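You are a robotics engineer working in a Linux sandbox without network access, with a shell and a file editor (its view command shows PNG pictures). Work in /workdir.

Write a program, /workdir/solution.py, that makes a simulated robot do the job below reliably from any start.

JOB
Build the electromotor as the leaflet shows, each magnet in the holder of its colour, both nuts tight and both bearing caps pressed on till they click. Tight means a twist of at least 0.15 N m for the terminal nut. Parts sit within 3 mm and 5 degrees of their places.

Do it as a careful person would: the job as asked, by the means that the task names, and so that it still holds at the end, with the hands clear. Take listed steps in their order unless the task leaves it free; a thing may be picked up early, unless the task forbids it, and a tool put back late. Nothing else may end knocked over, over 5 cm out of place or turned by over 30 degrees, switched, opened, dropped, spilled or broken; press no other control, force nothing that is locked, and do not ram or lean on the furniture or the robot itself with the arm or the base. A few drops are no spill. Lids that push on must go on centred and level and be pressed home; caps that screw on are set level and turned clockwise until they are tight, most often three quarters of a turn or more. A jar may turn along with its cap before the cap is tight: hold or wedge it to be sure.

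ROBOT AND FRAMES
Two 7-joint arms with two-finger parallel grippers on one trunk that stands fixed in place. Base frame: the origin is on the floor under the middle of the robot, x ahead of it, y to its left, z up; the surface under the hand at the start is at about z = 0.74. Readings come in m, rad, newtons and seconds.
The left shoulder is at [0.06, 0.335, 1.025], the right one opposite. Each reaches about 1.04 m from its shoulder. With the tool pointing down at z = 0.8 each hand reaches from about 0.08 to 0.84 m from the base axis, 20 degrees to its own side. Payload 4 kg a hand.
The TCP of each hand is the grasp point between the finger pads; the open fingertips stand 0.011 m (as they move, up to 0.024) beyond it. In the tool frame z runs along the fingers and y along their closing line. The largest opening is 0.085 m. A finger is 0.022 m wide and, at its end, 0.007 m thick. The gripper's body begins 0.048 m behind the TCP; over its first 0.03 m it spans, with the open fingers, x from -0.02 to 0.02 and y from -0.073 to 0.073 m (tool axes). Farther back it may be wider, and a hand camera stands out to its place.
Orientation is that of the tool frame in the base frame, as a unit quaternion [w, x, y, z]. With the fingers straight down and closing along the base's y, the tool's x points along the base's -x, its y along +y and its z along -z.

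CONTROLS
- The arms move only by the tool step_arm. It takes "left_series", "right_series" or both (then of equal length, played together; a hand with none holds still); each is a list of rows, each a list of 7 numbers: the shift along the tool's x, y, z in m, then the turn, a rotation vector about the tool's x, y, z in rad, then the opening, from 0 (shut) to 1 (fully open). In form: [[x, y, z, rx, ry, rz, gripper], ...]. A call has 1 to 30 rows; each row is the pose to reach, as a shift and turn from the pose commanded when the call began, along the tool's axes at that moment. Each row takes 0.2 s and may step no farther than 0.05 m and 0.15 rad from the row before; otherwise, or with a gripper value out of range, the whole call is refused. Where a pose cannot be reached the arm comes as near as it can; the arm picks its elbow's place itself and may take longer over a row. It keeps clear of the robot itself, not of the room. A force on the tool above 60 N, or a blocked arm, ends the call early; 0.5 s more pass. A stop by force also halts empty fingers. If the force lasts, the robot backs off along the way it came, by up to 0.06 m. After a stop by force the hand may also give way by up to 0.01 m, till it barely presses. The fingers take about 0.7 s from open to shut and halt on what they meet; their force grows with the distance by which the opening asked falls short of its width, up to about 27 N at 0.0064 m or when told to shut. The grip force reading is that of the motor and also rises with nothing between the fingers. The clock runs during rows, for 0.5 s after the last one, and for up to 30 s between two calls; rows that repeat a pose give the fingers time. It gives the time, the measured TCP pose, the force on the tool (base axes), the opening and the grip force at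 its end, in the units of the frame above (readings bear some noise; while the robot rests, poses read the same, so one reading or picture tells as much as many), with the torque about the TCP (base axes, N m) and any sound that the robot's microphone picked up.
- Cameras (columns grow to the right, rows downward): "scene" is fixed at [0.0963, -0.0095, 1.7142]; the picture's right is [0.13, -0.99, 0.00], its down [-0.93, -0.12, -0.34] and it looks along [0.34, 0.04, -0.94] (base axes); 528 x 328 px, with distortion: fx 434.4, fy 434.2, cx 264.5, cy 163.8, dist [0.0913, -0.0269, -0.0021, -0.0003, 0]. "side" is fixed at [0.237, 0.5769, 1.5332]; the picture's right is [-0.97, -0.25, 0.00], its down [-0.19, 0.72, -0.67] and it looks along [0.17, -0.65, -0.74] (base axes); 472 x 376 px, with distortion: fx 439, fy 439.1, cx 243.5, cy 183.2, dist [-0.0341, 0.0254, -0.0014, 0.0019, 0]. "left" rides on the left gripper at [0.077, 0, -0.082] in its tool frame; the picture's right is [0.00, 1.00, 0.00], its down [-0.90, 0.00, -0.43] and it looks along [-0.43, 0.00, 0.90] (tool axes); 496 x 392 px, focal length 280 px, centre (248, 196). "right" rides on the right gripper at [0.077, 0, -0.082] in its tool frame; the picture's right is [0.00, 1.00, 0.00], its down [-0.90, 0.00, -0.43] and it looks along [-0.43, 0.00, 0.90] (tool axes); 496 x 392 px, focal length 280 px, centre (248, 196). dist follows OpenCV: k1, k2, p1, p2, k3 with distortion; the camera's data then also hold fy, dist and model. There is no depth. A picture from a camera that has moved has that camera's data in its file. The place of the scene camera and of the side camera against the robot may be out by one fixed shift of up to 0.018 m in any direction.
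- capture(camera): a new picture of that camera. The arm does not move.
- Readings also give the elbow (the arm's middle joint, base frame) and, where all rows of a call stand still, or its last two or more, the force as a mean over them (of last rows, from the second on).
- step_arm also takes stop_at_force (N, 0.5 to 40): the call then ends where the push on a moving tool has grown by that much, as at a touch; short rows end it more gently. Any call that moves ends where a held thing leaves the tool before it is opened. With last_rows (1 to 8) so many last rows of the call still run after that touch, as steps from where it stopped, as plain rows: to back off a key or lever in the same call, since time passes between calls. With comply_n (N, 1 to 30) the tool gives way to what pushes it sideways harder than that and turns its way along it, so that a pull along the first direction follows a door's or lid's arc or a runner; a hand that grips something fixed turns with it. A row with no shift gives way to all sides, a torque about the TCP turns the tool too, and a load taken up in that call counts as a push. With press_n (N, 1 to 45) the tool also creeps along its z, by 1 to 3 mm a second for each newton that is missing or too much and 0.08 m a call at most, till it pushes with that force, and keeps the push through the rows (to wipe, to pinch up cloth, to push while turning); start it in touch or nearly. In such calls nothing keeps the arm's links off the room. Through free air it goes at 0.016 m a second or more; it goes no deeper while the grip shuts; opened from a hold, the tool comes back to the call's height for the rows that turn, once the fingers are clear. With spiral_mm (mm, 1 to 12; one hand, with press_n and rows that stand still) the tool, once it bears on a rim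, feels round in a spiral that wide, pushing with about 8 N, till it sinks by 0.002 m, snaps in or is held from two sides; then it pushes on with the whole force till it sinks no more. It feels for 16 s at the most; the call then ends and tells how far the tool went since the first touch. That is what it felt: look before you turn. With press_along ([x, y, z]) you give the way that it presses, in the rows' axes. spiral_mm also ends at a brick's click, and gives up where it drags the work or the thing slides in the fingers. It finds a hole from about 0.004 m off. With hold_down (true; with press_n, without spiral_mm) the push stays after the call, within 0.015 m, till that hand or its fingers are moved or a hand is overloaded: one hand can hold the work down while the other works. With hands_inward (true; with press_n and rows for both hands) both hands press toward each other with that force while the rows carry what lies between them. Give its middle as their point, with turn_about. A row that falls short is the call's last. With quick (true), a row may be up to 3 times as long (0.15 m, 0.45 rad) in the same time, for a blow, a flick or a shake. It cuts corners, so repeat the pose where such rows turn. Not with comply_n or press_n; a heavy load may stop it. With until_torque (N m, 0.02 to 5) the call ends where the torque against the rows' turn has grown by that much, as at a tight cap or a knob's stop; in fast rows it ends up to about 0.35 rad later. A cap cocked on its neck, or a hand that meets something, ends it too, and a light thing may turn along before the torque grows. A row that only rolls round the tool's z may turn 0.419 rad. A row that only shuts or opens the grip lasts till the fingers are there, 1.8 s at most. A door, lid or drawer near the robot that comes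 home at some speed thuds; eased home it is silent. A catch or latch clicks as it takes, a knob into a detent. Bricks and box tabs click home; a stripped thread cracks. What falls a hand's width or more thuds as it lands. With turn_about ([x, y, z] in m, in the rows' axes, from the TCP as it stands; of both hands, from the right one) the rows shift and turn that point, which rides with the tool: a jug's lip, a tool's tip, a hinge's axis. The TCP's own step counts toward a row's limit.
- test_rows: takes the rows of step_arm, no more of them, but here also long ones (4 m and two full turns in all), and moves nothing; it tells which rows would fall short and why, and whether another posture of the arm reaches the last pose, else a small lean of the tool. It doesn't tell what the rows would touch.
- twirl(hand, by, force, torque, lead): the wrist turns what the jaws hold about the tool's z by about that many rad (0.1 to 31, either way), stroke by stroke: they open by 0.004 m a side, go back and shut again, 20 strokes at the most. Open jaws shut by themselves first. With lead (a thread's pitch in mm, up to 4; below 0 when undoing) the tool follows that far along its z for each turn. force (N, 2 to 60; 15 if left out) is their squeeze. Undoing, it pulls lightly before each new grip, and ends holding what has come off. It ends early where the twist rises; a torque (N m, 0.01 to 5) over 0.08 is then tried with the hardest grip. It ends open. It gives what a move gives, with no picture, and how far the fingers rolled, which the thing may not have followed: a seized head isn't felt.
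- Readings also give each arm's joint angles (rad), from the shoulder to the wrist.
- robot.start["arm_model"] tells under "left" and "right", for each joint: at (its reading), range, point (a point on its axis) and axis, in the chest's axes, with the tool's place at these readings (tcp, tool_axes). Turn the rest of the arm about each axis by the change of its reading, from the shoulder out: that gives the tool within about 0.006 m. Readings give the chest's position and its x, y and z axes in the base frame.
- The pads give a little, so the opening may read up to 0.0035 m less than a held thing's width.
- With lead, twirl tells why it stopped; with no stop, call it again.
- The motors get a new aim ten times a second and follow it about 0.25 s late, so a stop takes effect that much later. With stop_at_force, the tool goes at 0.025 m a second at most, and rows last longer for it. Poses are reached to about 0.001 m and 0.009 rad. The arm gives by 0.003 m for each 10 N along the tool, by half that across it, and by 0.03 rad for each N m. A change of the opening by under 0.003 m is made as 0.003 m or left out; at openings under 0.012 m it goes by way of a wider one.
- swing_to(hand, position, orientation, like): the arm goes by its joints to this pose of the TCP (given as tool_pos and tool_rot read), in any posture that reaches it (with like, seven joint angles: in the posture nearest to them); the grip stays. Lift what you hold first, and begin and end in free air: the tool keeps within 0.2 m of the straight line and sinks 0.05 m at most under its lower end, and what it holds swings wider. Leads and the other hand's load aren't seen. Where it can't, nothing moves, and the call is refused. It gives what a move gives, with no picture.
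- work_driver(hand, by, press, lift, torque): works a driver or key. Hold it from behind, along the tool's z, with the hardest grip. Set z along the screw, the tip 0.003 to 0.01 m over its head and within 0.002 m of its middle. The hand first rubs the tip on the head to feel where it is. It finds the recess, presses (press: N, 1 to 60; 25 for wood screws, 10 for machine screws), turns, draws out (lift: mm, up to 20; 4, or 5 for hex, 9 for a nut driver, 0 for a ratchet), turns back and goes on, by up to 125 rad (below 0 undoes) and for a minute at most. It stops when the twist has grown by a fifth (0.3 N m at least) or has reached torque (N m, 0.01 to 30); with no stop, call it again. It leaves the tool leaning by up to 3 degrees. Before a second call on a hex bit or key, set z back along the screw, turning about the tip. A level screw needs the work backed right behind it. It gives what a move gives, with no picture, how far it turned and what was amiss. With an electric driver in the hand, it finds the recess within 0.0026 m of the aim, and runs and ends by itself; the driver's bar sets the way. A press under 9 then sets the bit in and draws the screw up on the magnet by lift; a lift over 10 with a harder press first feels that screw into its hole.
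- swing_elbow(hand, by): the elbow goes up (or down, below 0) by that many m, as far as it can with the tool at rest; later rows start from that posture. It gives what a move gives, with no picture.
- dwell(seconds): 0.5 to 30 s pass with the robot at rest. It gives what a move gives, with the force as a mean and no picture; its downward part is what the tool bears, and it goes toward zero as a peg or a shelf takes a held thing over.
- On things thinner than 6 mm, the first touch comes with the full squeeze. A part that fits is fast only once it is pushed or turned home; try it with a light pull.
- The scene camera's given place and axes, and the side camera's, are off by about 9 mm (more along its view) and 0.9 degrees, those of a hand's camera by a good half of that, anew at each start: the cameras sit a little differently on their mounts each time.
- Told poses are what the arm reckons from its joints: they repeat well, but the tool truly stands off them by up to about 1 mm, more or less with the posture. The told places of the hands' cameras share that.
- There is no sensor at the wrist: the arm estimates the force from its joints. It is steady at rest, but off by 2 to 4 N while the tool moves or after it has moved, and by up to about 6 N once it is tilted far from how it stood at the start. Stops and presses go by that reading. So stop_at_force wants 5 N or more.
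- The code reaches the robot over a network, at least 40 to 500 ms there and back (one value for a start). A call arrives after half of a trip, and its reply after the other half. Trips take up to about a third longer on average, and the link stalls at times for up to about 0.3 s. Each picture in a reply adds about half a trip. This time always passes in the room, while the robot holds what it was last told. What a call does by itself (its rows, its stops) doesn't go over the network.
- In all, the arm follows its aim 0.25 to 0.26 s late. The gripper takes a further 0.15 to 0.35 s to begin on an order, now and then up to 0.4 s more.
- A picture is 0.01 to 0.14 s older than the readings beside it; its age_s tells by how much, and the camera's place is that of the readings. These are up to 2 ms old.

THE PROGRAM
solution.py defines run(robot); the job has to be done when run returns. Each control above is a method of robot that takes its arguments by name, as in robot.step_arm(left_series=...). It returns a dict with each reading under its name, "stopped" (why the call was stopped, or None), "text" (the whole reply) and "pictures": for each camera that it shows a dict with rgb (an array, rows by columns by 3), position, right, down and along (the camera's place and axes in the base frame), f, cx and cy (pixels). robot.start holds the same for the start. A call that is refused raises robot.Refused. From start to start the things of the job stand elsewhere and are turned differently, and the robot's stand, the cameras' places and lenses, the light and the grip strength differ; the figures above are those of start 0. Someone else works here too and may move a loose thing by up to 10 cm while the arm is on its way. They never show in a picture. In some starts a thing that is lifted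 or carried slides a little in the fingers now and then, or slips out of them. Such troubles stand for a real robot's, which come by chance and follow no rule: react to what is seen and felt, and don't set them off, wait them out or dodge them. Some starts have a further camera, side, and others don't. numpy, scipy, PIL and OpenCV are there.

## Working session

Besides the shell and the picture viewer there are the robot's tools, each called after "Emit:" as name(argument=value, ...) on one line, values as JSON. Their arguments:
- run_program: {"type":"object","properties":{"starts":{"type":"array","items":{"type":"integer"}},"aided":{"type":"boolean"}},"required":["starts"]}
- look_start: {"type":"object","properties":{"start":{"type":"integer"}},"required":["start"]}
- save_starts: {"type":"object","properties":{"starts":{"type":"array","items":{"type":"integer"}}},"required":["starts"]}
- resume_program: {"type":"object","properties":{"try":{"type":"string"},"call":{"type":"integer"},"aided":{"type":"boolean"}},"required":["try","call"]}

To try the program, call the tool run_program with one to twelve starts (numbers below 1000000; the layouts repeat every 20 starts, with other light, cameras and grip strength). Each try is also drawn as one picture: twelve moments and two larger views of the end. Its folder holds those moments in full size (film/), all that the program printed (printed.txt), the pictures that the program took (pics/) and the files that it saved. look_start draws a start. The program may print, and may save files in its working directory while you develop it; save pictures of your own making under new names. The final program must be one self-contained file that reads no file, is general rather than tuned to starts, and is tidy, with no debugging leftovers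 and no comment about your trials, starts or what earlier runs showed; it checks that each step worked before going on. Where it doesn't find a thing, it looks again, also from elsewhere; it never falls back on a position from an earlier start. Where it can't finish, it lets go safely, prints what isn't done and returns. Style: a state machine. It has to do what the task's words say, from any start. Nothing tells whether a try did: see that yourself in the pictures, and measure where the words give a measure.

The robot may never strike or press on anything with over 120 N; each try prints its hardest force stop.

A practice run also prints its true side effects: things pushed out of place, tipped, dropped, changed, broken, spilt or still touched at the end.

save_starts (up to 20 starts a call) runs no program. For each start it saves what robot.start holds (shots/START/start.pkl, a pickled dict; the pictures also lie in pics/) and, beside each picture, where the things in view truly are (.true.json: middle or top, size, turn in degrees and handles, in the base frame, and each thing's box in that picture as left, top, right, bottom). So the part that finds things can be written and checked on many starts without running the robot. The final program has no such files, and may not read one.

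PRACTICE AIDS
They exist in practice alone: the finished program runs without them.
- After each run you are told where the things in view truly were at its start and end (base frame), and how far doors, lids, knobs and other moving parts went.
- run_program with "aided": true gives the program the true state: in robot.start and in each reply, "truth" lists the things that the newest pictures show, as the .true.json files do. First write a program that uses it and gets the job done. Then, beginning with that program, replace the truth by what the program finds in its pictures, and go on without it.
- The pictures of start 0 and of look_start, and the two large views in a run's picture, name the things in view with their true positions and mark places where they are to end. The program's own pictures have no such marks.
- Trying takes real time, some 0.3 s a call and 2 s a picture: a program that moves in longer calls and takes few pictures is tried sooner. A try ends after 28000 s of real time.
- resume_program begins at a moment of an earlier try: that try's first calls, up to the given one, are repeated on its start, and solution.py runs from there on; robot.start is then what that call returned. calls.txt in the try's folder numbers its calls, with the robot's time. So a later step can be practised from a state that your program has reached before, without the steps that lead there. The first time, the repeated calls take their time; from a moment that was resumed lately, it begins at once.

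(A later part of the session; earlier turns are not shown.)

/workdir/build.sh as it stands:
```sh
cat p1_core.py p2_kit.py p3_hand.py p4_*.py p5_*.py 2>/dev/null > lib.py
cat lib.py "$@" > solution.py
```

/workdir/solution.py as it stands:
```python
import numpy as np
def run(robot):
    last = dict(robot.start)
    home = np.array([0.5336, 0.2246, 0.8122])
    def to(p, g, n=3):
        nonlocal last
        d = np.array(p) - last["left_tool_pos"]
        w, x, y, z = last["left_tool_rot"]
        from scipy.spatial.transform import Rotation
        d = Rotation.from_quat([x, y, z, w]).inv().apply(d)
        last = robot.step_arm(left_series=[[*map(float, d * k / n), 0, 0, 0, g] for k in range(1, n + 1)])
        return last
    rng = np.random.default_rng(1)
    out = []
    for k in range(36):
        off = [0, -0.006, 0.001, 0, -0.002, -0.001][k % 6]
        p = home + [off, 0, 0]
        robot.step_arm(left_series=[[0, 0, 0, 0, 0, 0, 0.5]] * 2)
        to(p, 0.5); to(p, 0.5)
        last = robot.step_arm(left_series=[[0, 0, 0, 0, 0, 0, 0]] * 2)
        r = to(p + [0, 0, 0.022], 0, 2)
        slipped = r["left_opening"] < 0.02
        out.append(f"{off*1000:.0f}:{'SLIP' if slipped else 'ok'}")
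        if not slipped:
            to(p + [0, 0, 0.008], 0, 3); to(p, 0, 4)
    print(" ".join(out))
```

Emit:
resume_program(try="041_start447", call=250, aided=true)

```text
start 447: the program ran to its end; ended at 1003 s after 252 calls; force stops 0; side effects: dcm magnet red is still touched; picture: runs/044_start447/film.png
truly, at the start (base frame, m): bearing post middle [0.39, 0.22, 0.789], turned -90.0 degrees; bearing post middle [0.39, 0.155, 0.789], turned -90.0 degrees; wound armature middle [0.56, -0.223, 0.787], turned 0.0 degrees; red magnet block middle [0.54, 0.225, 0.785], turned -90.0 degrees; blue magnet block middle [0.54, 0.15, 0.785], turned -90.0 degrees; brush holder middle [0.444, -0.165, 0.79], turned -90.0 degrees; brush holder middle [0.444, -0.22, 0.79], turned -90.0 degrees; bearing cap middle [0.46, 0.22, 0.772], turned -90.0 degrees; bearing cap middle [0.46, 0.155, 0.772], turned -90.0 degrees; terminal nut middle [0.38, -0.28, 0.772], turned -90.0 degrees; terminal nut middle [0.445, -0.28, 0.772], turned -90.0 degrees; motor base middle [0.47, -0.015, 0.786], turned -90.0 degrees; electromotor board middle [0.475, -0.025, 0.765], turned -90.0 degrees
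truly, at the end (base frame, m): bearing post middle [0.471, 0.04, 0.805], turned -90.0 degrees; bearing post middle [0.47, -0.073, 0.805], turned -90.0 degrees; wound armature middle [0.471, -0.013, 0.819], turned 0.0 degrees; red magnet block middle [0.54, 0.225, 0.786], turned -90.0 degrees; blue magnet block middle [0.54, 0.15, 0.785], turned -90.0 degrees; brush holder middle [0.44, -0.053, 0.806], turned -90.0 degrees; brush holder middle [0.5, -0.053, 0.806], turned 90.0 degrees; bearing cap middle [0.471, 0.04, 0.832], turned -90.0 degrees; bearing cap middle [0.47, -0.073, 0.832], turned -91.0 degrees; terminal nut middle [0.514, -0.053, 0.8], turned -163.0 degrees; terminal nut middle [0.426, -0.053, 0.8], turned -88.0 degrees; motor base middle [0.47, -0.015, 0.786], turned -90.0 degrees; electromotor board middle [0.475, -0.025, 0.765], turned -90.0 degrees; electromotor leaflet middle [0.793, 0.054, 0.873], turned -79.0 degrees
0:ok -6:ok 1:ok 0:ok -2:ok -1:ok 0:ok -6:ok 1:ok 0:ok -2:ok -1:ok 0:ok -6:ok 1:ok 0:ok -2:ok -1:ok 0:ok -6:ok 1:ok 0:ok -2:ok -1:ok 0:ok -6:ok 1:ok 0:ok -2:ok -1:ok 0:ok -6:ok 1:ok 0:ok -2:ok -1:ok
```

```bash
cd /workdir && sh build.sh && cmp solution.py solution.clean036.bak && echo same
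```

```text
same
```

Emit:
run_program(starts=[552,573,594,615,636,657,678,699,70001,123455,654331,999998])

```text
start 552: the program ran to its end; ended at 684 s after 288 calls; force stops 0; side effects: none; picture: runs/045_start552/film.png
truly, at the start (base frame, m): bearing post middle [0.34, 0.32, 0.789], turned -90.0 degrees; bearing post middle [0.34, 0.255, 0.789], turned -90.0 degrees; wound armature middle [0.51, -0.123, 0.787], turned 0.0 degrees; red magnet block middle [0.49, 0.325, 0.785], turned -90.0 degrees; blue magnet block middle [0.49, 0.25, 0.785], turned -90.0 degrees; brush holder middle [0.394, -0.065, 0.79], turned -90.0 degrees; brush holder middle [0.394, -0.12, 0.79], turned -90.0 degrees; bearing cap middle [0.41, 0.32, 0.772], turned -90.0 degrees; bearing cap middle [0.41, 0.255, 0.772], turned -90.0 degrees; terminal nut middle [0.33, -0.18, 0.772], turned -90.0 degrees; terminal nut middle [0.395, -0.18, 0.772], turned -90.0 degrees; motor base middle [0.42, 0.085, 0.786], turned -90.0 degrees; electromotor board middle [0.425, 0.075, 0.765], turned -90.0 degrees; electromotor leaflet middle [0.727, 0.039, 0.873], turned -89.0 degrees
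truly, at the end (base frame, m): bearing post middle [0.421, 0.14, 0.805], turned -90.0 degrees; bearing post middle [0.42, 0.027, 0.805], turned -90.0 degrees; wound armature middle [0.421, 0.088, 0.819], turned -1.0 degrees; red magnet block middle [0.394, 0.095, 0.815], turned -91.0 degrees; blue magnet block middle [0.446, 0.094, 0.815], turned -91.0 degrees; brush holder middle [0.39, 0.048, 0.806], turned -90.0 degrees; brush holder middle [0.451, 0.047, 0.806], turned 90.0 degrees; bearing cap middle [0.421, 0.14, 0.832], turned -90.0 degrees; bearing cap middle [0.42, 0.027, 0.832], turned -91.0 degrees; terminal nut middle [0.464, 0.047, 0.8], turned -176.0 degrees; terminal nut middle [0.376, 0.047, 0.8], turned -117.0 degrees; motor base middle [0.42, 0.085, 0.786], turned -90.0 degrees; electromotor board middle [0.425, 0.075, 0.765], turned -90.0 degrees; electromotor leaflet middle [0.727, 0.039, 0.873], turned -89.0 degrees

start 573: the program ran to its end; ended at 685 s after 288 calls; force stops 0; side effects: none; picture: runs/045_start573/film.png
truly, at the start (base frame, m): bearing post middle [0.39, 0.22, 0.789], turned -90.0 degrees; bearing post middle [0.39, 0.155, 0.789], turned -90.0 degrees; wound armature middle [0.56, -0.223, 0.787], turned 0.0 degrees; red magnet block middle [0.54, 0.225, 0.785], turned -90.0 degrees; blue magnet block middle [0.54, 0.15, 0.785], turned -90.0 degrees; brush holder middle [0.444, -0.165, 0.79], turned -90.0 degrees; brush holder middle [0.444, -0.22, 0.79], turned -90.0 degrees; bearing cap middle [0.46, 0.22, 0.772], turned -90.0 degrees; bearing cap middle [0.46, 0.155, 0.772], turned -90.0 degrees; terminal nut middle [0.38, -0.28, 0.772], turned -90.0 degrees; terminal nut middle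 [0.445, -0.28, 0.772], turned -90.0 degrees; motor base middle [0.47, -0.015, 0.786], turned -90.0 degrees; electromotor board middle [0.475, -0.025, 0.765], turned -90.0 degrees; electromotor leaflet middle [0.76, -0.077, 0.873], turned -91.0 degrees
truly, at the end (base frame, m): bearing post middle [0.471, 0.04, 0.805], turned -90.0 degrees; bearing post middle [0.47, -0.073, 0.805], turned -90.0 degrees; wound armature middle [0.471, -0.013, 0.819], turned 0.0 degrees; red magnet block middle [0.444, -0.005, 0.815], turned -90.0 degrees; blue magnet block middle [0.496, -0.006, 0.815], turned -90.0 degrees; brush holder middle [0.44, -0.053, 0.806], turned -89.0 degrees; brush holder middle [0.5, -0.053, 0.806], turned 88.0 degrees; bearing cap middle [0.471, 0.04, 0.832], turned -90.0 degrees; bearing cap middle [0.47, -0.073, 0.832], turned -90.0 degrees; terminal nut middle [0.514, -0.053, 0.8], turned -160.0 degrees; terminal nut middle [0.426, -0.053, 0.8], turned -99.0 degrees; motor base middle [0.47, -0.015, 0.786], turned -90.0 degrees; electromotor board middle [0.475, -0.025, 0.765], turned -90.0 degrees; electromotor leaflet middle [0.76, -0.077, 0.873], turned -91.0 degrees

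start 594: the program ran to its end; ended at 656 s after 303 calls; force stops 0; side effects: none; picture: runs/045_start594/film.png
truly, at the start (base frame, m): bearing post middle [0.39, 0.27, 0.789], turned -90.0 degrees; bearing post middle [0.39, 0.205, 0.789], turned -90.0 degrees; wound armature middle [0.56, -0.173, 0.787], turned 0.0 degrees; red magnet block middle [0.54, 0.275, 0.785], turned -90.0 degrees; blue magnet block middle [0.54, 0.2, 0.785], turned -90.0 degrees; brush holder middle [0.444, -0.115, 0.79], turned -90.0 degrees; brush holder middle [0.444, -0.17, 0.79], turned -90.0 degrees; bearing cap middle [0.46, 0.27, 0.772], turned -90.0 degrees; bearing cap middle [0.46, 0.205, 0.772], turned -90.0 degrees; terminal nut middle [0.38, -0.23, 0.772], turned -90.0 degrees; terminal nut middle [0.445, -0.23, 0.772], turned -90.0 degrees; motor base middle [0.47, 0.035, 0.786], turned -90.0 degrees; electromotor board middle [0.475, 0.025, 0.765], turned -90.0 degrees; electromotor leaflet middle [0.785, 0.149, 0.873], turned -89.0 degrees
truly, at the end (base frame, m): bearing post middle [0.47, 0.09, 0.805], turned -90.0 degrees; bearing post middle [0.471, -0.023, 0.805], turned -90.0 degrees; wound armature middle [0.47, 0.036, 0.819], turned 0.0 degrees; red magnet block middle [0.444, 0.045, 0.815], turned -90.0 degrees; blue magnet block middle [0.496, 0.045, 0.815], turned -90.0 degrees; brush holder middle [0.44, -0.003, 0.806], turned -90.0 degrees; brush holder middle [0.501, -0.003, 0.806], turned 91.0 degrees; bearing cap middle [0.47, 0.09, 0.832], turned -90.0 degrees; bearing cap middle [0.471, -0.023, 0.832], turned -90.0 degrees; terminal nut middle [0.514, -0.003, 0.8], turned -179.0 degrees; terminal nut middle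 [0.426, -0.003, 0.8], turned -118.0 degrees; motor base middle [0.47, 0.035, 0.786], turned -90.0 degrees; electromotor board middle [0.475, 0.025, 0.765], turned -90.0 degrees; electromotor leaflet middle [0.785, 0.149, 0.873], turned -89.0 degrees
trouble: the right arm was stopped: stopped in row 4 (right hand): the held thing left the tool; the commanded pose is now the measured one

start 615: the program ran to its end; ended at 1070 s after 461 calls; force stops 0; side effects: none; picture: runs/045_start615/film.png
truly, at the start (base frame, m): bearing post middle [0.34, 0.37, 0.789], turned -90.0 degrees; bearing post middle [0.34, 0.305, 0.789], turned -90.0 degrees; wound armature middle [0.51, -0.073, 0.787], turned 0.0 degrees; red magnet block middle [0.49, 0.375, 0.785], turned -90.0 degrees; blue magnet block middle [0.49, 0.3, 0.785], turned -90.0 degrees; brush holder middle [0.394, -0.015, 0.79], turned -90.0 degrees; brush holder middle [0.394, -0.07, 0.79], turned -90.0 degrees; bearing cap middle [0.41, 0.37, 0.772], turned -90.0 degrees; bearing cap middle [0.41, 0.305, 0.772], turned -90.0 degrees; terminal nut middle [0.33, -0.13, 0.772], turned -90.0 degrees; terminal nut middle [0.395, -0.13, 0.772], turned -90.0 degrees; electromotor leaflet middle [0.743, 0.059, 0.873], turned -106.0 degrees; motor base middle [0.42, 0.135, 0.786], turned -90.0 degrees; electromotor board middle [0.425, 0.125, 0.765], turned -90.0 degrees
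truly, at the end (base frame, m): bearing post middle [0.421, 0.19, 0.805], turned -90.0 degrees; bearing post middle [0.42, 0.077, 0.805], turned -90.0 degrees; wound armature middle [0.421, 0.137, 0.819], turned 0.0 degrees; red magnet block middle [0.395, 0.145, 0.815], turned 89.0 degrees; blue magnet block middle [0.446, 0.145, 0.815], turned -91.0 degrees; brush holder middle [0.39, 0.097, 0.806], turned -91.0 degrees; brush holder middle [0.45, 0.097, 0.806], turned 90.0 degrees; bearing cap middle [0.421, 0.19, 0.832], turned 90.0 degrees; bearing cap middle [0.42, 0.077, 0.832], turned -90.0 degrees; terminal nut middle [0.464, 0.096, 0.8], turned 166.0 degrees; terminal nut middle [0.376, 0.097, 0.8], turned -118.0 degrees; motor base middle [0.42, 0.135, 0.786], turned -90.0 degrees; electromotor board middle [0.425, 0.125, 0.765], turned -90.0 degrees; electromotor leaflet middle [0.743, 0.059, 0.873], turned -106.0 degrees
trouble: the left arm was stopped: stopped in row 4 (left hand): the held thing left the tool; the commanded pose is now the measured one

start 636: the program ran to its end; ended at 640 s after 291 calls; force stops 0; side effects: none; picture: runs/045_start636/film.png
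truly, at the start (base frame, m): bearing post middle [0.34, 0.27, 0.789], turned -90.0 degrees; bearing post middle [0.34, 0.205, 0.789], turned -90.0 degrees; wound armature middle [0.51, -0.173, 0.787], turned 0.0 degrees; red magnet block middle [0.49, 0.275, 0.785], turned -90.0 degrees; blue magnet block middle [0.49, 0.2, 0.785], turned -90.0 degrees; brush holder middle [0.394, -0.115, 0.79], turned -90.0 degrees; brush holder middle [0.394, -0.17, 0.79], turned -90.0 degrees; bearing cap middle [0.41, 0.27, 0.772], turned -90.0 degrees; bearing cap middle [0.41, 0.205, 0.772], turned -90.0 degrees; terminal nut middle [0.33, -0.23, 0.772], turned -90.0 degrees; terminal nut middle [0.395, -0.23, 0.772], turned -90.0 degrees; motor base middle [0.42, 0.035, 0.786], turned -90.0 degrees; electromotor board middle [0.425, 0.025, 0.765], turned -90.0 degrees; electromotor leaflet middle [0.748, 0.043, 0.873], turned -108.0 degrees
truly, at the end (base frame, m): bearing post middle [0.42, 0.089, 0.805], turned -90.0 degrees; bearing post middle [0.42, -0.024, 0.805], turned -90.0 degrees; wound armature middle [0.42, 0.037, 0.819], turned 0.0 degrees; red magnet block middle [0.394, 0.044, 0.815], turned -90.0 degrees; blue magnet block middle [0.446, 0.044, 0.815], turned -90.0 degrees; brush holder middle [0.39, -0.004, 0.806], turned -90.0 degrees; brush holder middle [0.451, -0.003, 0.806], turned 91.0 degrees; bearing cap middle [0.42, 0.089, 0.832], turned -90.0 degrees; bearing cap middle [0.42, -0.024, 0.832], turned -90.0 degrees; terminal nut middle [0.464, -0.004, 0.8], turned -155.0 degrees; terminal nut middle [0.376, -0.004, 0.8], turned -96.0 degrees; motor base middle [0.42, 0.034, 0.786], turned -90.0 degrees; electromotor board middle [0.425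, 0.025, 0.765], turned -90.0 degrees; electromotor leaflet middle [0.748, 0.043, 0.873], turned -108.0 degrees

start 657: the program ran to its end; ended at 777 s after 293 calls; force stops 0; side effects: none; picture: runs/045_start657/film.png
truly, at the start (base frame, m): bearing post middle [0.39, 0.37, 0.789], turned -90.0 degrees; bearing post middle [0.39, 0.305, 0.789], turned -90.0 degrees; wound armature middle [0.56, -0.073, 0.787], turned 0.0 degrees; red magnet block middle [0.54, 0.375, 0.785], turned -90.0 degrees; blue magnet block middle [0.54, 0.3, 0.785], turned -90.0 degrees; brush holder middle [0.444, -0.015, 0.79], turned -90.0 degrees; brush holder middle [0.444, -0.07, 0.79], turned -90.0 degrees; bearing cap middle [0.46, 0.37, 0.772], turned -90.0 degrees; bearing cap middle [0.46, 0.305, 0.772], turned -90.0 degrees; terminal nut middle [0.38, -0.13, 0.772], turned -90.0 degrees; terminal nut middle [0.445, -0.13, 0.772], turned -90.0 degrees; motor base middle [0.47, 0.135, 0.786], turned -90.0 degrees; electromotor board middle [0.475, 0.125, 0.765], turned -90.0 degrees
truly, at the end (base frame, m): bearing post middle [0.471, 0.19, 0.805], turned -90.0 degrees; bearing post middle [0.47, 0.077, 0.805], turned -90.0 degrees; wound armature middle [0.471, 0.137, 0.819], turned 0.0 degrees; red magnet block middle [0.444, 0.145, 0.815], turned -91.0 degrees; blue magnet block middle [0.496, 0.145, 0.815], turned -90.0 degrees; brush holder middle [0.44, 0.097, 0.806], turned -92.0 degrees; brush holder middle [0.501, 0.097, 0.806], turned 89.0 degrees; bearing cap middle [0.471, 0.19, 0.832], turned 90.0 degrees; bearing cap middle [0.47, 0.077, 0.832], turned -91.0 degrees; terminal nut middle [0.514, 0.097, 0.8], turned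 170.0 degrees; terminal nut middle [0.426, 0.097, 0.8], turned -103.0 degrees; motor base middle [0.471, 0.135, 0.786], turned -90.0 degrees; electromotor board middle [0.475, 0.125, 0.765], turned -90.0 degrees; electromotor leaflet middle [0.79, 0.217, 0.873], turned -106.0 degrees

start 678: the program ran to its end; ended at 731 s after 289 calls; force stops 0; side effects: none; picture: runs/045_start678/film.png
truly, at the start (base frame, m): bearing post middle [0.34, 0.17, 0.789], turned -90.0 degrees; bearing post middle [0.34, 0.105, 0.789], turned -90.0 degrees; wound armature middle [0.51, -0.273, 0.787], turned 0.0 degrees; red magnet block middle [0.49, 0.175, 0.785], turned -90.0 degrees; blue magnet block middle [0.49, 0.1, 0.785], turned -90.0 degrees; brush holder middle [0.394, -0.215, 0.79], turned -90.0 degrees; brush holder middle [0.394, -0.27, 0.79], turned -90.0 degrees; bearing cap middle [0.41, 0.17, 0.772], turned -90.0 degrees; bearing cap middle [0.41, 0.105, 0.772], turned -90.0 degrees; terminal nut middle [0.33, -0.33, 0.772], turned -90.0 degrees; terminal nut middle [0.395, -0.33, 0.772], turned -90.0 degrees; motor base middle [0.42, -0.065, 0.786], turned -90.0 degrees; electromotor leaflet middle [0.716, -0.154, 0.873], turned -88.0 degrees; electromotor board middle [0.425, -0.075, 0.765], turned -90.0 degrees
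truly, at the end (base frame, m): bearing post middle [0.42, -0.01, 0.805], turned -89.0 degrees; bearing post middle [0.421, -0.123, 0.805], turned -90.0 degrees; wound armature middle [0.421, -0.064, 0.819], turned 0.0 degrees; red magnet block middle [0.394, -0.055, 0.815], turned -90.0 degrees; blue magnet block middle [0.446, -0.055, 0.815], turned -90.0 degrees; brush holder middle [0.39, -0.104, 0.806], turned -89.0 degrees; brush holder middle [0.451, -0.103, 0.806], turned 90.0 degrees; bearing cap middle [0.42, -0.01, 0.832], turned -89.0 degrees; bearing cap middle [0.421, -0.123, 0.832], turned -90.0 degrees; terminal nut middle [0.464, -0.103, 0.8], turned -150.0 degrees; terminal nut middle [0.376, -0.103, 0.8], turned -104.0 degrees; motor base middle [0.42, -0.065, 0.786], turned -90.0 degrees; electromotor board middle [0.425, -0.075, 0.765], turned -90.0 degrees; electromotor leaflet middle [0.716, -0.154, 0.873], turned -88.0 degrees

start 699: the program ran to its end; ended at 742 s after 290 calls; force stops 0; side effects: none; picture: runs/045_start699/film.png
truly, at the start (base frame, m): bearing post middle [0.39, 0.22, 0.789], turned -90.0 degrees; bearing post middle [0.39, 0.155, 0.789], turned -90.0 degrees; wound armature middle [0.56, -0.223, 0.787], turned 0.0 degrees; red magnet block middle [0.54, 0.225, 0.785], turned -90.0 degrees; blue magnet block middle [0.54, 0.15, 0.785], turned -90.0 degrees; brush holder middle [0.444, -0.165, 0.79], turned -90.0 degrees; brush holder middle [0.444, -0.22, 0.79], turned -90.0 degrees; bearing cap middle [0.46, 0.22, 0.772], turned -90.0 degrees; bearing cap middle [0.46, 0.155, 0.772], turned -90.0 degrees; terminal nut middle [0.38, -0.28, 0.772], turned -90.0 degrees; terminal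 nut middle [0.445, -0.28, 0.772], turned -90.0 degrees; motor base middle [0.47, -0.015, 0.786], turned -90.0 degrees; electromotor board middle [0.475, -0.025, 0.765], turned -90.0 degrees; electromotor leaflet middle [0.779, -0.073, 0.873], turned -80.0 degrees
truly, at the end (base frame, m): bearing post middle [0.471, 0.04, 0.805], turned -90.0 degrees; bearing post middle [0.47, -0.073, 0.805], turned -90.0 degrees; wound armature middle [0.471, -0.014, 0.819], turned 0.0 degrees; red magnet block middle [0.444, -0.005, 0.815], turned -91.0 degrees; blue magnet block middle [0.497, -0.005, 0.815], turned -90.0 degrees; brush holder middle [0.439, -0.053, 0.806], turned -91.0 degrees; brush holder middle [0.501, -0.053, 0.806], turned 90.0 degrees; bearing cap middle [0.471, 0.04, 0.832], turned -90.0 degrees; bearing cap middle [0.47, -0.073, 0.832], turned -90.0 degrees; terminal nut middle [0.514, -0.053, 0.8], turned -165.0 degrees; terminal nut middle [0.426, -0.053, 0.8], turned -89.0 degrees; motor base middle [0.47, -0.015, 0.786], turned -90.0 degrees; electromotor board middle [0.475, -0.025, 0.765], turned -90.0 degrees; electromotor leaflet middle [0.779, -0.073, 0.873], turned -80.0 degrees

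start 70001: the program ran to its end; ended at 658 s after 294 calls; force stops 0; side effects: none; picture: runs/045_start70001/film.png
truly, at the start (base frame, m): bearing post middle [0.39, 0.17, 0.789], turned -90.0 degrees; bearing post middle [0.39, 0.105, 0.789], turned -90.0 degrees; wound armature middle [0.56, -0.273, 0.787], turned 0.0 degrees; red magnet block middle [0.54, 0.175, 0.785], turned -90.0 degrees; blue magnet block middle [0.54, 0.1, 0.785], turned -90.0 degrees; brush holder middle [0.444, -0.215, 0.79], turned -90.0 degrees; brush holder middle [0.444, -0.27, 0.79], turned -90.0 degrees; bearing cap middle [0.46, 0.17, 0.772], turned -90.0 degrees; bearing cap middle [0.46, 0.105, 0.772], turned -90.0 degrees; terminal nut middle [0.38, -0.33, 0.772], turned -90.0 degrees; terminal nut middle [0.445, -0.33, 0.772], turned -90.0 degrees; motor base middle [0.47, -0.065, 0.786], turned -90.0 degrees; electromotor board middle [0.475, -0.075, 0.765], turned -90.0 degrees; electromotor leaflet middle [0.793, -0.076, 0.873], turned -105.0 degrees
truly, at the end (base frame, m): bearing post middle [0.471, -0.01, 0.805], turned -90.0 degrees; bearing post middle [0.47, -0.123, 0.805], turned -90.0 degrees; wound armature middle [0.471, -0.063, 0.819], turned 0.0 degrees; red magnet block middle [0.444, -0.055, 0.815], turned -90.0 degrees; blue magnet block middle [0.496, -0.055, 0.815], turned -90.0 degrees; brush holder middle [0.44, -0.103, 0.806], turned -91.0 degrees; brush holder middle [0.501, -0.103, 0.806], turned 90.0 degrees; bearing cap middle [0.471, -0.01, 0.832], turned -90.0 degrees; bearing cap middle [0.47, -0.123, 0.832], turned -90.0 degrees; terminal nut middle [0.514, -0.103, 0.8], turned -148.0 degrees; terminal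 nut middle [0.426, -0.103, 0.8], turned -86.0 degrees; motor base middle [0.47, -0.065, 0.786], turned -90.0 degrees; electromotor board middle [0.475, -0.075, 0.765], turned -90.0 degrees; electromotor leaflet middle [0.793, -0.076, 0.873], turned -105.0 degrees

start 123455: the program ran to its end; ended at 702 s after 289 calls; force stops 0; side effects: none; picture: runs/045_start123455/film.png
truly, at the start (base frame, m): bearing post middle [0.34, 0.37, 0.789], turned -90.0 degrees; bearing post middle [0.34, 0.305, 0.789], turned -90.0 degrees; wound armature middle [0.51, -0.073, 0.787], turned 0.0 degrees; red magnet block middle [0.49, 0.375, 0.785], turned -90.0 degrees; blue magnet block middle [0.49, 0.3, 0.785], turned -90.0 degrees; brush holder middle [0.394, -0.015, 0.79], turned -90.0 degrees; brush holder middle [0.394, -0.07, 0.79], turned -90.0 degrees; bearing cap middle [0.41, 0.37, 0.772], turned -90.0 degrees; bearing cap middle [0.41, 0.305, 0.772], turned -90.0 degrees; terminal nut middle [0.33, -0.13, 0.772], turned -90.0 degrees; terminal nut middle [0.395, -0.13, 0.772], turned -90.0 degrees; motor base middle [0.42, 0.135, 0.786], turned -90.0 degrees; electromotor board middle [0.425, 0.125, 0.765], turned -90.0 degrees; electromotor leaflet middle [0.743, 0.06, 0.873], turned -106.0 degrees
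truly, at the end (base frame, m): bearing post middle [0.42, 0.19, 0.805], turned -90.0 degrees; bearing post middle [0.42, 0.077, 0.805], turned -90.0 degrees; wound armature middle [0.42, 0.137, 0.819], turned 0.0 degrees; red magnet block middle [0.394, 0.145, 0.815], turned -90.0 degrees; blue magnet block middle [0.446, 0.145, 0.815], turned -90.0 degrees; brush holder middle [0.39, 0.097, 0.806], turned -90.0 degrees; brush holder middle [0.45, 0.097, 0.806], turned 89.0 degrees; bearing cap middle [0.42, 0.19, 0.832], turned 90.0 degrees; bearing cap middle [0.42, 0.077, 0.832], turned -90.0 degrees; terminal nut middle [0.464, 0.097, 0.8], turned 175.0 degrees; terminal nut middle [0.376, 0.097, 0.8], turned -132.0 degrees; motor base middle [0.42, 0.135, 0.786], turned -90.0 degrees; electromotor board middle [0.425, 0.125, 0.765], turned -90.0 degrees; electromotor leaflet middle [0.743, 0.06, 0.873], turned -106.0 degrees

start 654331: the program ran to its end; ended at 690 s after 289 calls; force stops 0; side effects: none; picture: runs/045_start654331/film.png
truly, at the start (base frame, m): bearing post middle [0.34, 0.32, 0.789], turned -90.0 degrees; bearing post middle [0.34, 0.255, 0.789], turned -90.0 degrees; wound armature middle [0.51, -0.123, 0.787], turned 0.0 degrees; red magnet block middle [0.49, 0.325, 0.785], turned -90.0 degrees; blue magnet block middle [0.49, 0.25, 0.785], turned -90.0 degrees; brush holder middle [0.394, -0.065, 0.79], turned -90.0 degrees; brush holder middle [0.394, -0.12, 0.79], turned -90.0 degrees; bearing cap middle [0.41, 0.32, 0.772], turned -90.0 degrees; bearing cap middle [0.41, 0.255, 0.772], turned -90.0 degrees; terminal nut middle [0.33, -0.18, 0.772], turned -90.0 degrees; terminal nut middle [0.395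, -0.18, 0.772], turned -90.0 degrees; motor base middle [0.42, 0.085, 0.786], turned -90.0 degrees; electromotor board middle [0.425, 0.075, 0.765], turned -90.0 degrees; electromotor leaflet middle [0.72, 0.045, 0.873], turned -94.0 degrees
truly, at the end (base frame, m): bearing post middle [0.421, 0.14, 0.805], turned -91.0 degrees; bearing post middle [0.42, 0.027, 0.805], turned -91.0 degrees; wound armature middle [0.421, 0.087, 0.819], turned 0.0 degrees; red magnet block middle [0.394, 0.095, 0.815], turned -91.0 degrees; blue magnet block middle [0.446, 0.095, 0.815], turned -91.0 degrees; brush holder middle [0.39, 0.047, 0.806], turned -90.0 degrees; brush holder middle [0.45, 0.047, 0.806], turned 90.0 degrees; bearing cap middle [0.421, 0.14, 0.832], turned -91.0 degrees; bearing cap middle [0.42, 0.027, 0.832], turned -91.0 degrees; terminal nut middle [0.464, 0.047, 0.8], turned -179.0 degrees; terminal nut middle [0.376, 0.047, 0.8], turned -95.0 degrees; motor base middle [0.42, 0.085, 0.786], turned -90.0 degrees; electromotor board middle [0.425, 0.075, 0.765], turned -90.0 degrees; electromotor leaflet middle [0.72, 0.045, 0.873], turned -94.0 degrees

start 999998: the program ran to its end; ended at 671 s after 288 calls; force stops 0; side effects: none; picture: runs/045_start999998/film.png
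truly, at the start (base frame, m): bearing post middle [0.34, 0.17, 0.789], turned -90.0 degrees; bearing post middle [0.34, 0.105, 0.789], turned -90.0 degrees; wound armature middle [0.51, -0.273, 0.787], turned 0.0 degrees; red magnet block middle [0.49, 0.175, 0.785], turned -90.0 degrees; blue magnet block middle [0.49, 0.1, 0.785], turned -90.0 degrees; brush holder middle [0.394, -0.215, 0.79], turned -90.0 degrees; brush holder middle [0.394, -0.27, 0.79], turned -90.0 degrees; bearing cap middle [0.41, 0.17, 0.772], turned -90.0 degrees; bearing cap middle [0.41, 0.105, 0.772], turned -90.0 degrees; terminal nut middle [0.33, -0.33, 0.772], turned -90.0 degrees; terminal nut middle [0.395, -0.33, 0.772], turned -90.0 degrees; motor base middle [0.42, -0.065, 0.786], turned -90.0 degrees; electromotor board middle [0.425, -0.075, 0.765], turned -90.0 degrees; electromotor leaflet middle [0.716, -0.154, 0.873], turned -88.0 degrees
truly, at the end (base frame, m): bearing post middle [0.42, -0.01, 0.805], turned -90.0 degrees; bearing post middle [0.42, -0.123, 0.805], turned -90.0 degrees; wound armature middle [0.421, -0.064, 0.819], turned 0.0 degrees; red magnet block middle [0.394, -0.056, 0.815], turned -90.0 degrees; blue magnet block middle [0.446, -0.055, 0.815], turned -90.0 degrees; brush holder middle [0.39, -0.103, 0.806], turned -90.0 degrees; brush holder middle [0.45, -0.103, 0.806], turned 90.0 degrees; bearing cap middle [0.42, -0.01, 0.832], turned -89.0 degrees; bearing cap middle [0.42, -0.123, 0.832], turned -90.0 degrees; terminal nut middle [0.464, -0.103, 0.8], turned -158.0 degrees; terminal nut middle [0.376, -0.103, 0.8], turned -87.0 degrees; motor base middle [0.42, -0.065, 0.786], turned -90.0 degrees; electromotor board middle [0.425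, -0.075, 0.765], turned -90.0 degrees; electromotor leaflet middle [0.716, -0.154, 0.873], turned -88.0 degrees
```

```bash
cd /workdir; P=$(ls runs/045_start615/pics | grep png | sed 's/.png//' | tail -n +66); echo $P | wc -w; python3 - <<'E'
import glob,cv2,numpy as np,os
P=sorted(glob.glob('/workdir/runs/045_start615/pics/*.png'))[63:]
P=[P[int(round(i))] for i in np.linspace(0,len(P)-1,20)]
ims=[]
for p in P:
    im=cv2.resize(cv2.imread(p),(256,202),interpolation=cv2.INTER_AREA); cv2.putText(im,os.path.basename(p)[:3],(3,14),0,0.5,(255,255,255),2); ims.append(im)
cv2.imwrite('/workdir/v/a.png',np.vstack([np.hstack(ims[i:i+5]) for i in range(0,20,5)]))
E
```

```text
59
```

View /workdir/v/a.png

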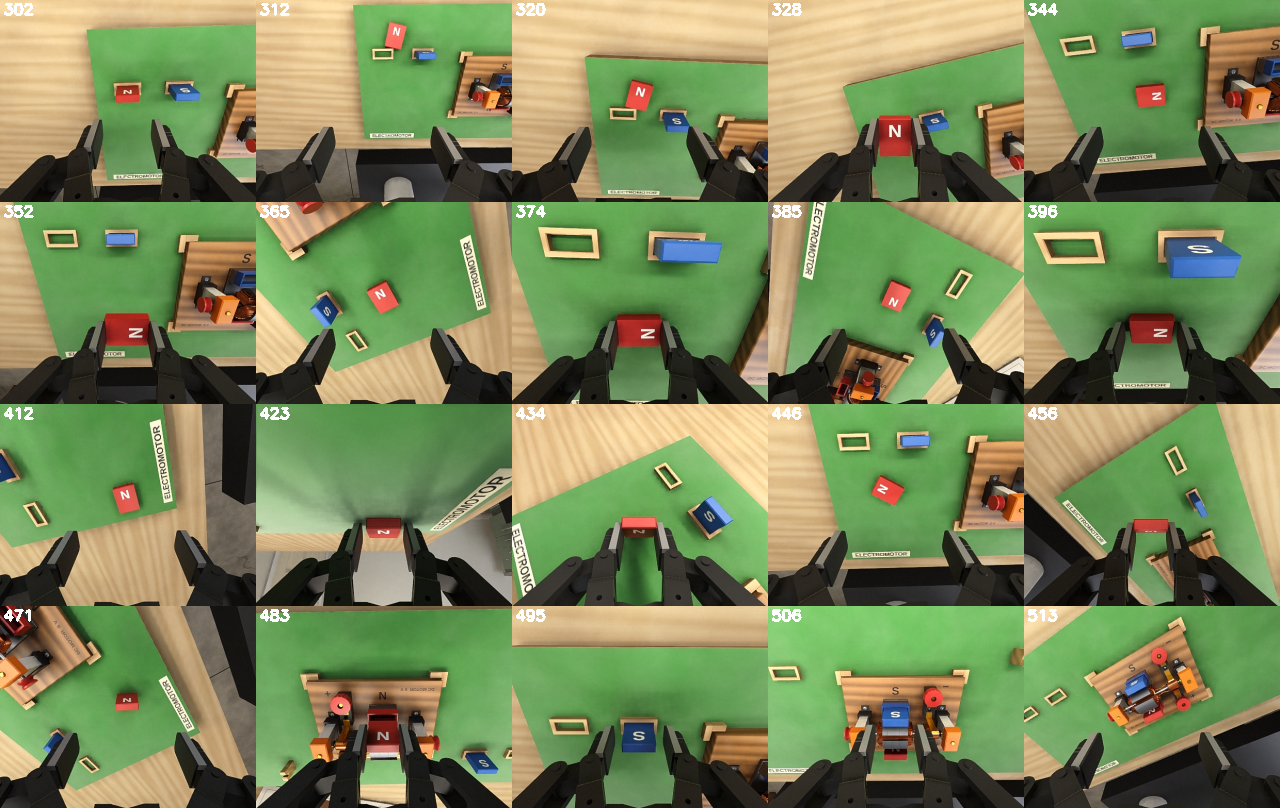

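```bash
cd /workdir; cp p5_job.py p5_job.v8.bak; cat t39.py; echo ------; cat t40.py; echo ------; cat x4.py
```

```text
# planner on saved 'plan' / 'set_down' states:  t39.py RUNPREFIX [call]
import sys,glob,pickle,os,time,numpy as np
src=open('lib.py').read()+open('devrun.py').read().replace("open('log.txt', 'w')","open('/dev/null','w')")
exec(src)
for d in sorted(glob.glob(f'runs/{sys.argv[1]}*')):
    ST=pickle.load(open(d+'/states.pkl','rb')); TR=pickle.load(open(d+'/track.pkl','rb'))
    st=pickle.load(open(f"shots/{int(d.split('start')[1])%20}/start.pkl",'rb'))
    class R:
        start=st; n=0; t=0; Refused=KeyError
        def test_rows(s,**k): s.n+=1; return {'text':''}
    calls=[int(l.split()[2]) for l in open(d+'/log.txt') if l.startswith('plan call')]
    for n in calls:
        if len(sys.argv)>2 and n!=int(sys.argv[2]): continue
        JOB=j=Job(R()); restore(j,ST[n][1]); r=[t for t in TR if t[0]<=n][-1][3]
        for h in j.hands: h.read({**r,'text':''})
        t=time.time(); how='hold' if j.part.upright and j.plan_hold() else 'roomy' if j.plan_pinch(*ROOMY) else 'tight' if j.plan_pinch(*TIGHT) else 'NONE'
        out=f"{d[5:]} {n} {j.kind.name} {(carry(inv(j.base),j.part.middle)/MM).round()} t{tilt_of(j.part.place)/DEG:.0f} {how}"
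        if how in('roomy','tight'):
            T=j.part.place@j.hold; w=ways_down(j.kind,j.hold,j.width)[0][1]
            j.held=inv(j.hold); j.loose.remove(j.part); j.blocked=[]; pl=j.free_place()
            out+=f" w{j.width} lean {T[:2,2]} closed {room_for(T,j.width-4,j.others(),5):.1f} up {w[2,2]:.0f} -> up {pl[:3,2].round(1)} lean {(pl@j.hold)[:2,2]}"+(' FALLBACK' if pl is j.part.place else '')
        _print(out,f'{time.time()-t:.0f}s')
------
import pickle,numpy as np
from lib import *
BY={1:(.47,-.065),15:(.42,.135),10:(.52,-.015),0:(.42,.035)}
TR=pickle.load(open('runs/032_start35/track.pkl','rb'))
for side,sg in (('right',-1),('left',1)):
  for lay,(bx,by) in BY.items():
    st=pickle.load(open(f'shots/{lay}/start.pkl','rb'))
    class R: start=st
    h=Hand(R,side,[]); h.wall=by-.7; q0,p0=h.joints,h.pose
    row=[]
    for x,y in ((-70,130),(-70,250),(26,190),(90,130),(90,250)):
        s=''
        for d in range(0,360,30):   # lean direction from the bearing, + = inward
            ok=0
            for cam in (0,180):
                h.joints,h.pose=q0,p0
                P=pose(bx+x*MM,by+sg*y*MM,.87); b=h.bearing(P)
                T=P@pose(rz=b-sg*d*DEG)@pose(ry=50*DEG)@at(yaw=cam); G=pose(z=-.08)@T
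                mid=pose(rz=h.turn_to(straight(T))/2)@h.pose; mid[:3,3]=(h.pose[:3,3]+T[:3,3])/2
                way=mid,straight(T),T,G
                J=np.array([j for j,_ in h.track(way)])
                if h.at_ease(*way) and J[:,5].max()<2.0 and abs(J[:,6]).max()<3.0 and abs(J[:,1]).max()<2.15 and h.strain(T)<.92: ok+=1
            s+='.12'[ok]
        row.append(s)
    print(side,lay,' '.join(row))
------

# injected drops
LIMIT = 2400; QUIET = ('placed', ' ', 'trouble', 'slid', 'DROP'); RNG = None; DROPPED = set(); CHANCE = 0.5; ONLY = None; SEED = 0
def truth_of(job):
    word = {'red magnet': 'red mag', 'blue magnet': 'blue mag'}.get(job.kind.name, job.kind.name)
    return [((carry(inv(job.base), np.array(t['centre'])) / MM).round().astype(int).tolist(), t.get('tilt')) for t in job.robot.last.get('truth') or [] if word in t['name']]
def hook(job, name):
    global RNG
    if RNG is None: RNG = np.random.default_rng(SEED + int(abs(job.robot.start['pictures']['scene']['position'][0]) * 1e6 + job.robot.start['pictures']['scene']['rgb'].sum()) % 100000)
    if name != 'align' or len(job.todo) in DROPPED or job.held is None: return None
    DROPPED.add(len(job.todo))
    if RNG.random() > CHANCE or ONLY and job.kind not in ONLY: return None
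    hand = job.hand
    a = job.raised(hand.pose); c = at(z=job.kind.lead + 10) @ job.base @ job.seat @ inv(job.held); b = job.raised(c)
    u = RNG.random(); f = RNG.uniform(0.15, 1)
    def mix(p, q): 
        T = pose(rz=f * hand.turn_to(q)) @ p; T[:3, 3] = p[:3, 3] + f * (q[:3, 3] - p[:3, 3]); return T
    if u < 0.4: where = 'lift'; hand.travel(mix(hand.pose, a))
    elif u < 0.85: where = 'transit'; hand.travel(a); hand.travel(mix(a, b))
    else: where = 'seat'; hand.travel(a); hand.travel(b); hand.travel(mix(b, c))
    print('DROP', job.kind.name, where, round(f, 2), (carry(inv(job.base), carry(hand.pose @ job.held, job.kind.shape.middle)) / MM).round())
    kick = pose(rx=RNG.uniform(-.06, .06), ry=RNG.uniform(-.12, .12))
    hand.play([kick] * 3, [job.width + 12] * 3)
    hand.shift(z=25); hand.grip(0)
    raise Trouble('injected drop')
HOOK = hook
_look2 = Hand.look
def look(self):
    p = _look2(self)
    if JOB.base is not None and JOB.todo and JOB.tries and JOB.held is None: log('     truth', truth_of(JOB))
    return p
Hand.look = look
```

```bash
cd /workdir && cmp solution.py solution.clean036.bak && echo same && wc solution.py && python3 -m py_compile solution.py && echo compiles && grep -n -i -E "open\(|pickle|imwrite|truth|\.save|TODO|debug|start [0-9]|trial|run [0-9]" solution.py | head -20
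```

```text
same
 1850 11295 90687 solution.py
compiles
1246:        self.todo, self.done = list(STEPS), []
1269:        return self.todo[0][0]
1283:        kinds = [kind for kind in KINDS if any(kind is step[0] for step in self.todo)]
1306:        return len(self.on_offer()) < sum(kind is self.kind for kind, _ in self.todo)
1312:        return self.kind.off(self.base @ self.todo[0][1], place)
1444:        if not self.todo:
1498:                seats = [self.todo[0][1] @ at(yaw=yaw) for yaw in range(0, 360, kind.twin)]
1570:        hints = [supposed.place, mate.place, self.base @ self.todo[0][1]]
1739:        return self.base @ self.todo[0][1] @ at(0, 0, self.height() - self.held[2, 3] / MM, yaw)
1794:        hand, (kind, seat) = self.hand, self.todo[0]
1804:        self.done.append(self.todo.pop(0))
1845:        for kind, _ in self.todo:
```

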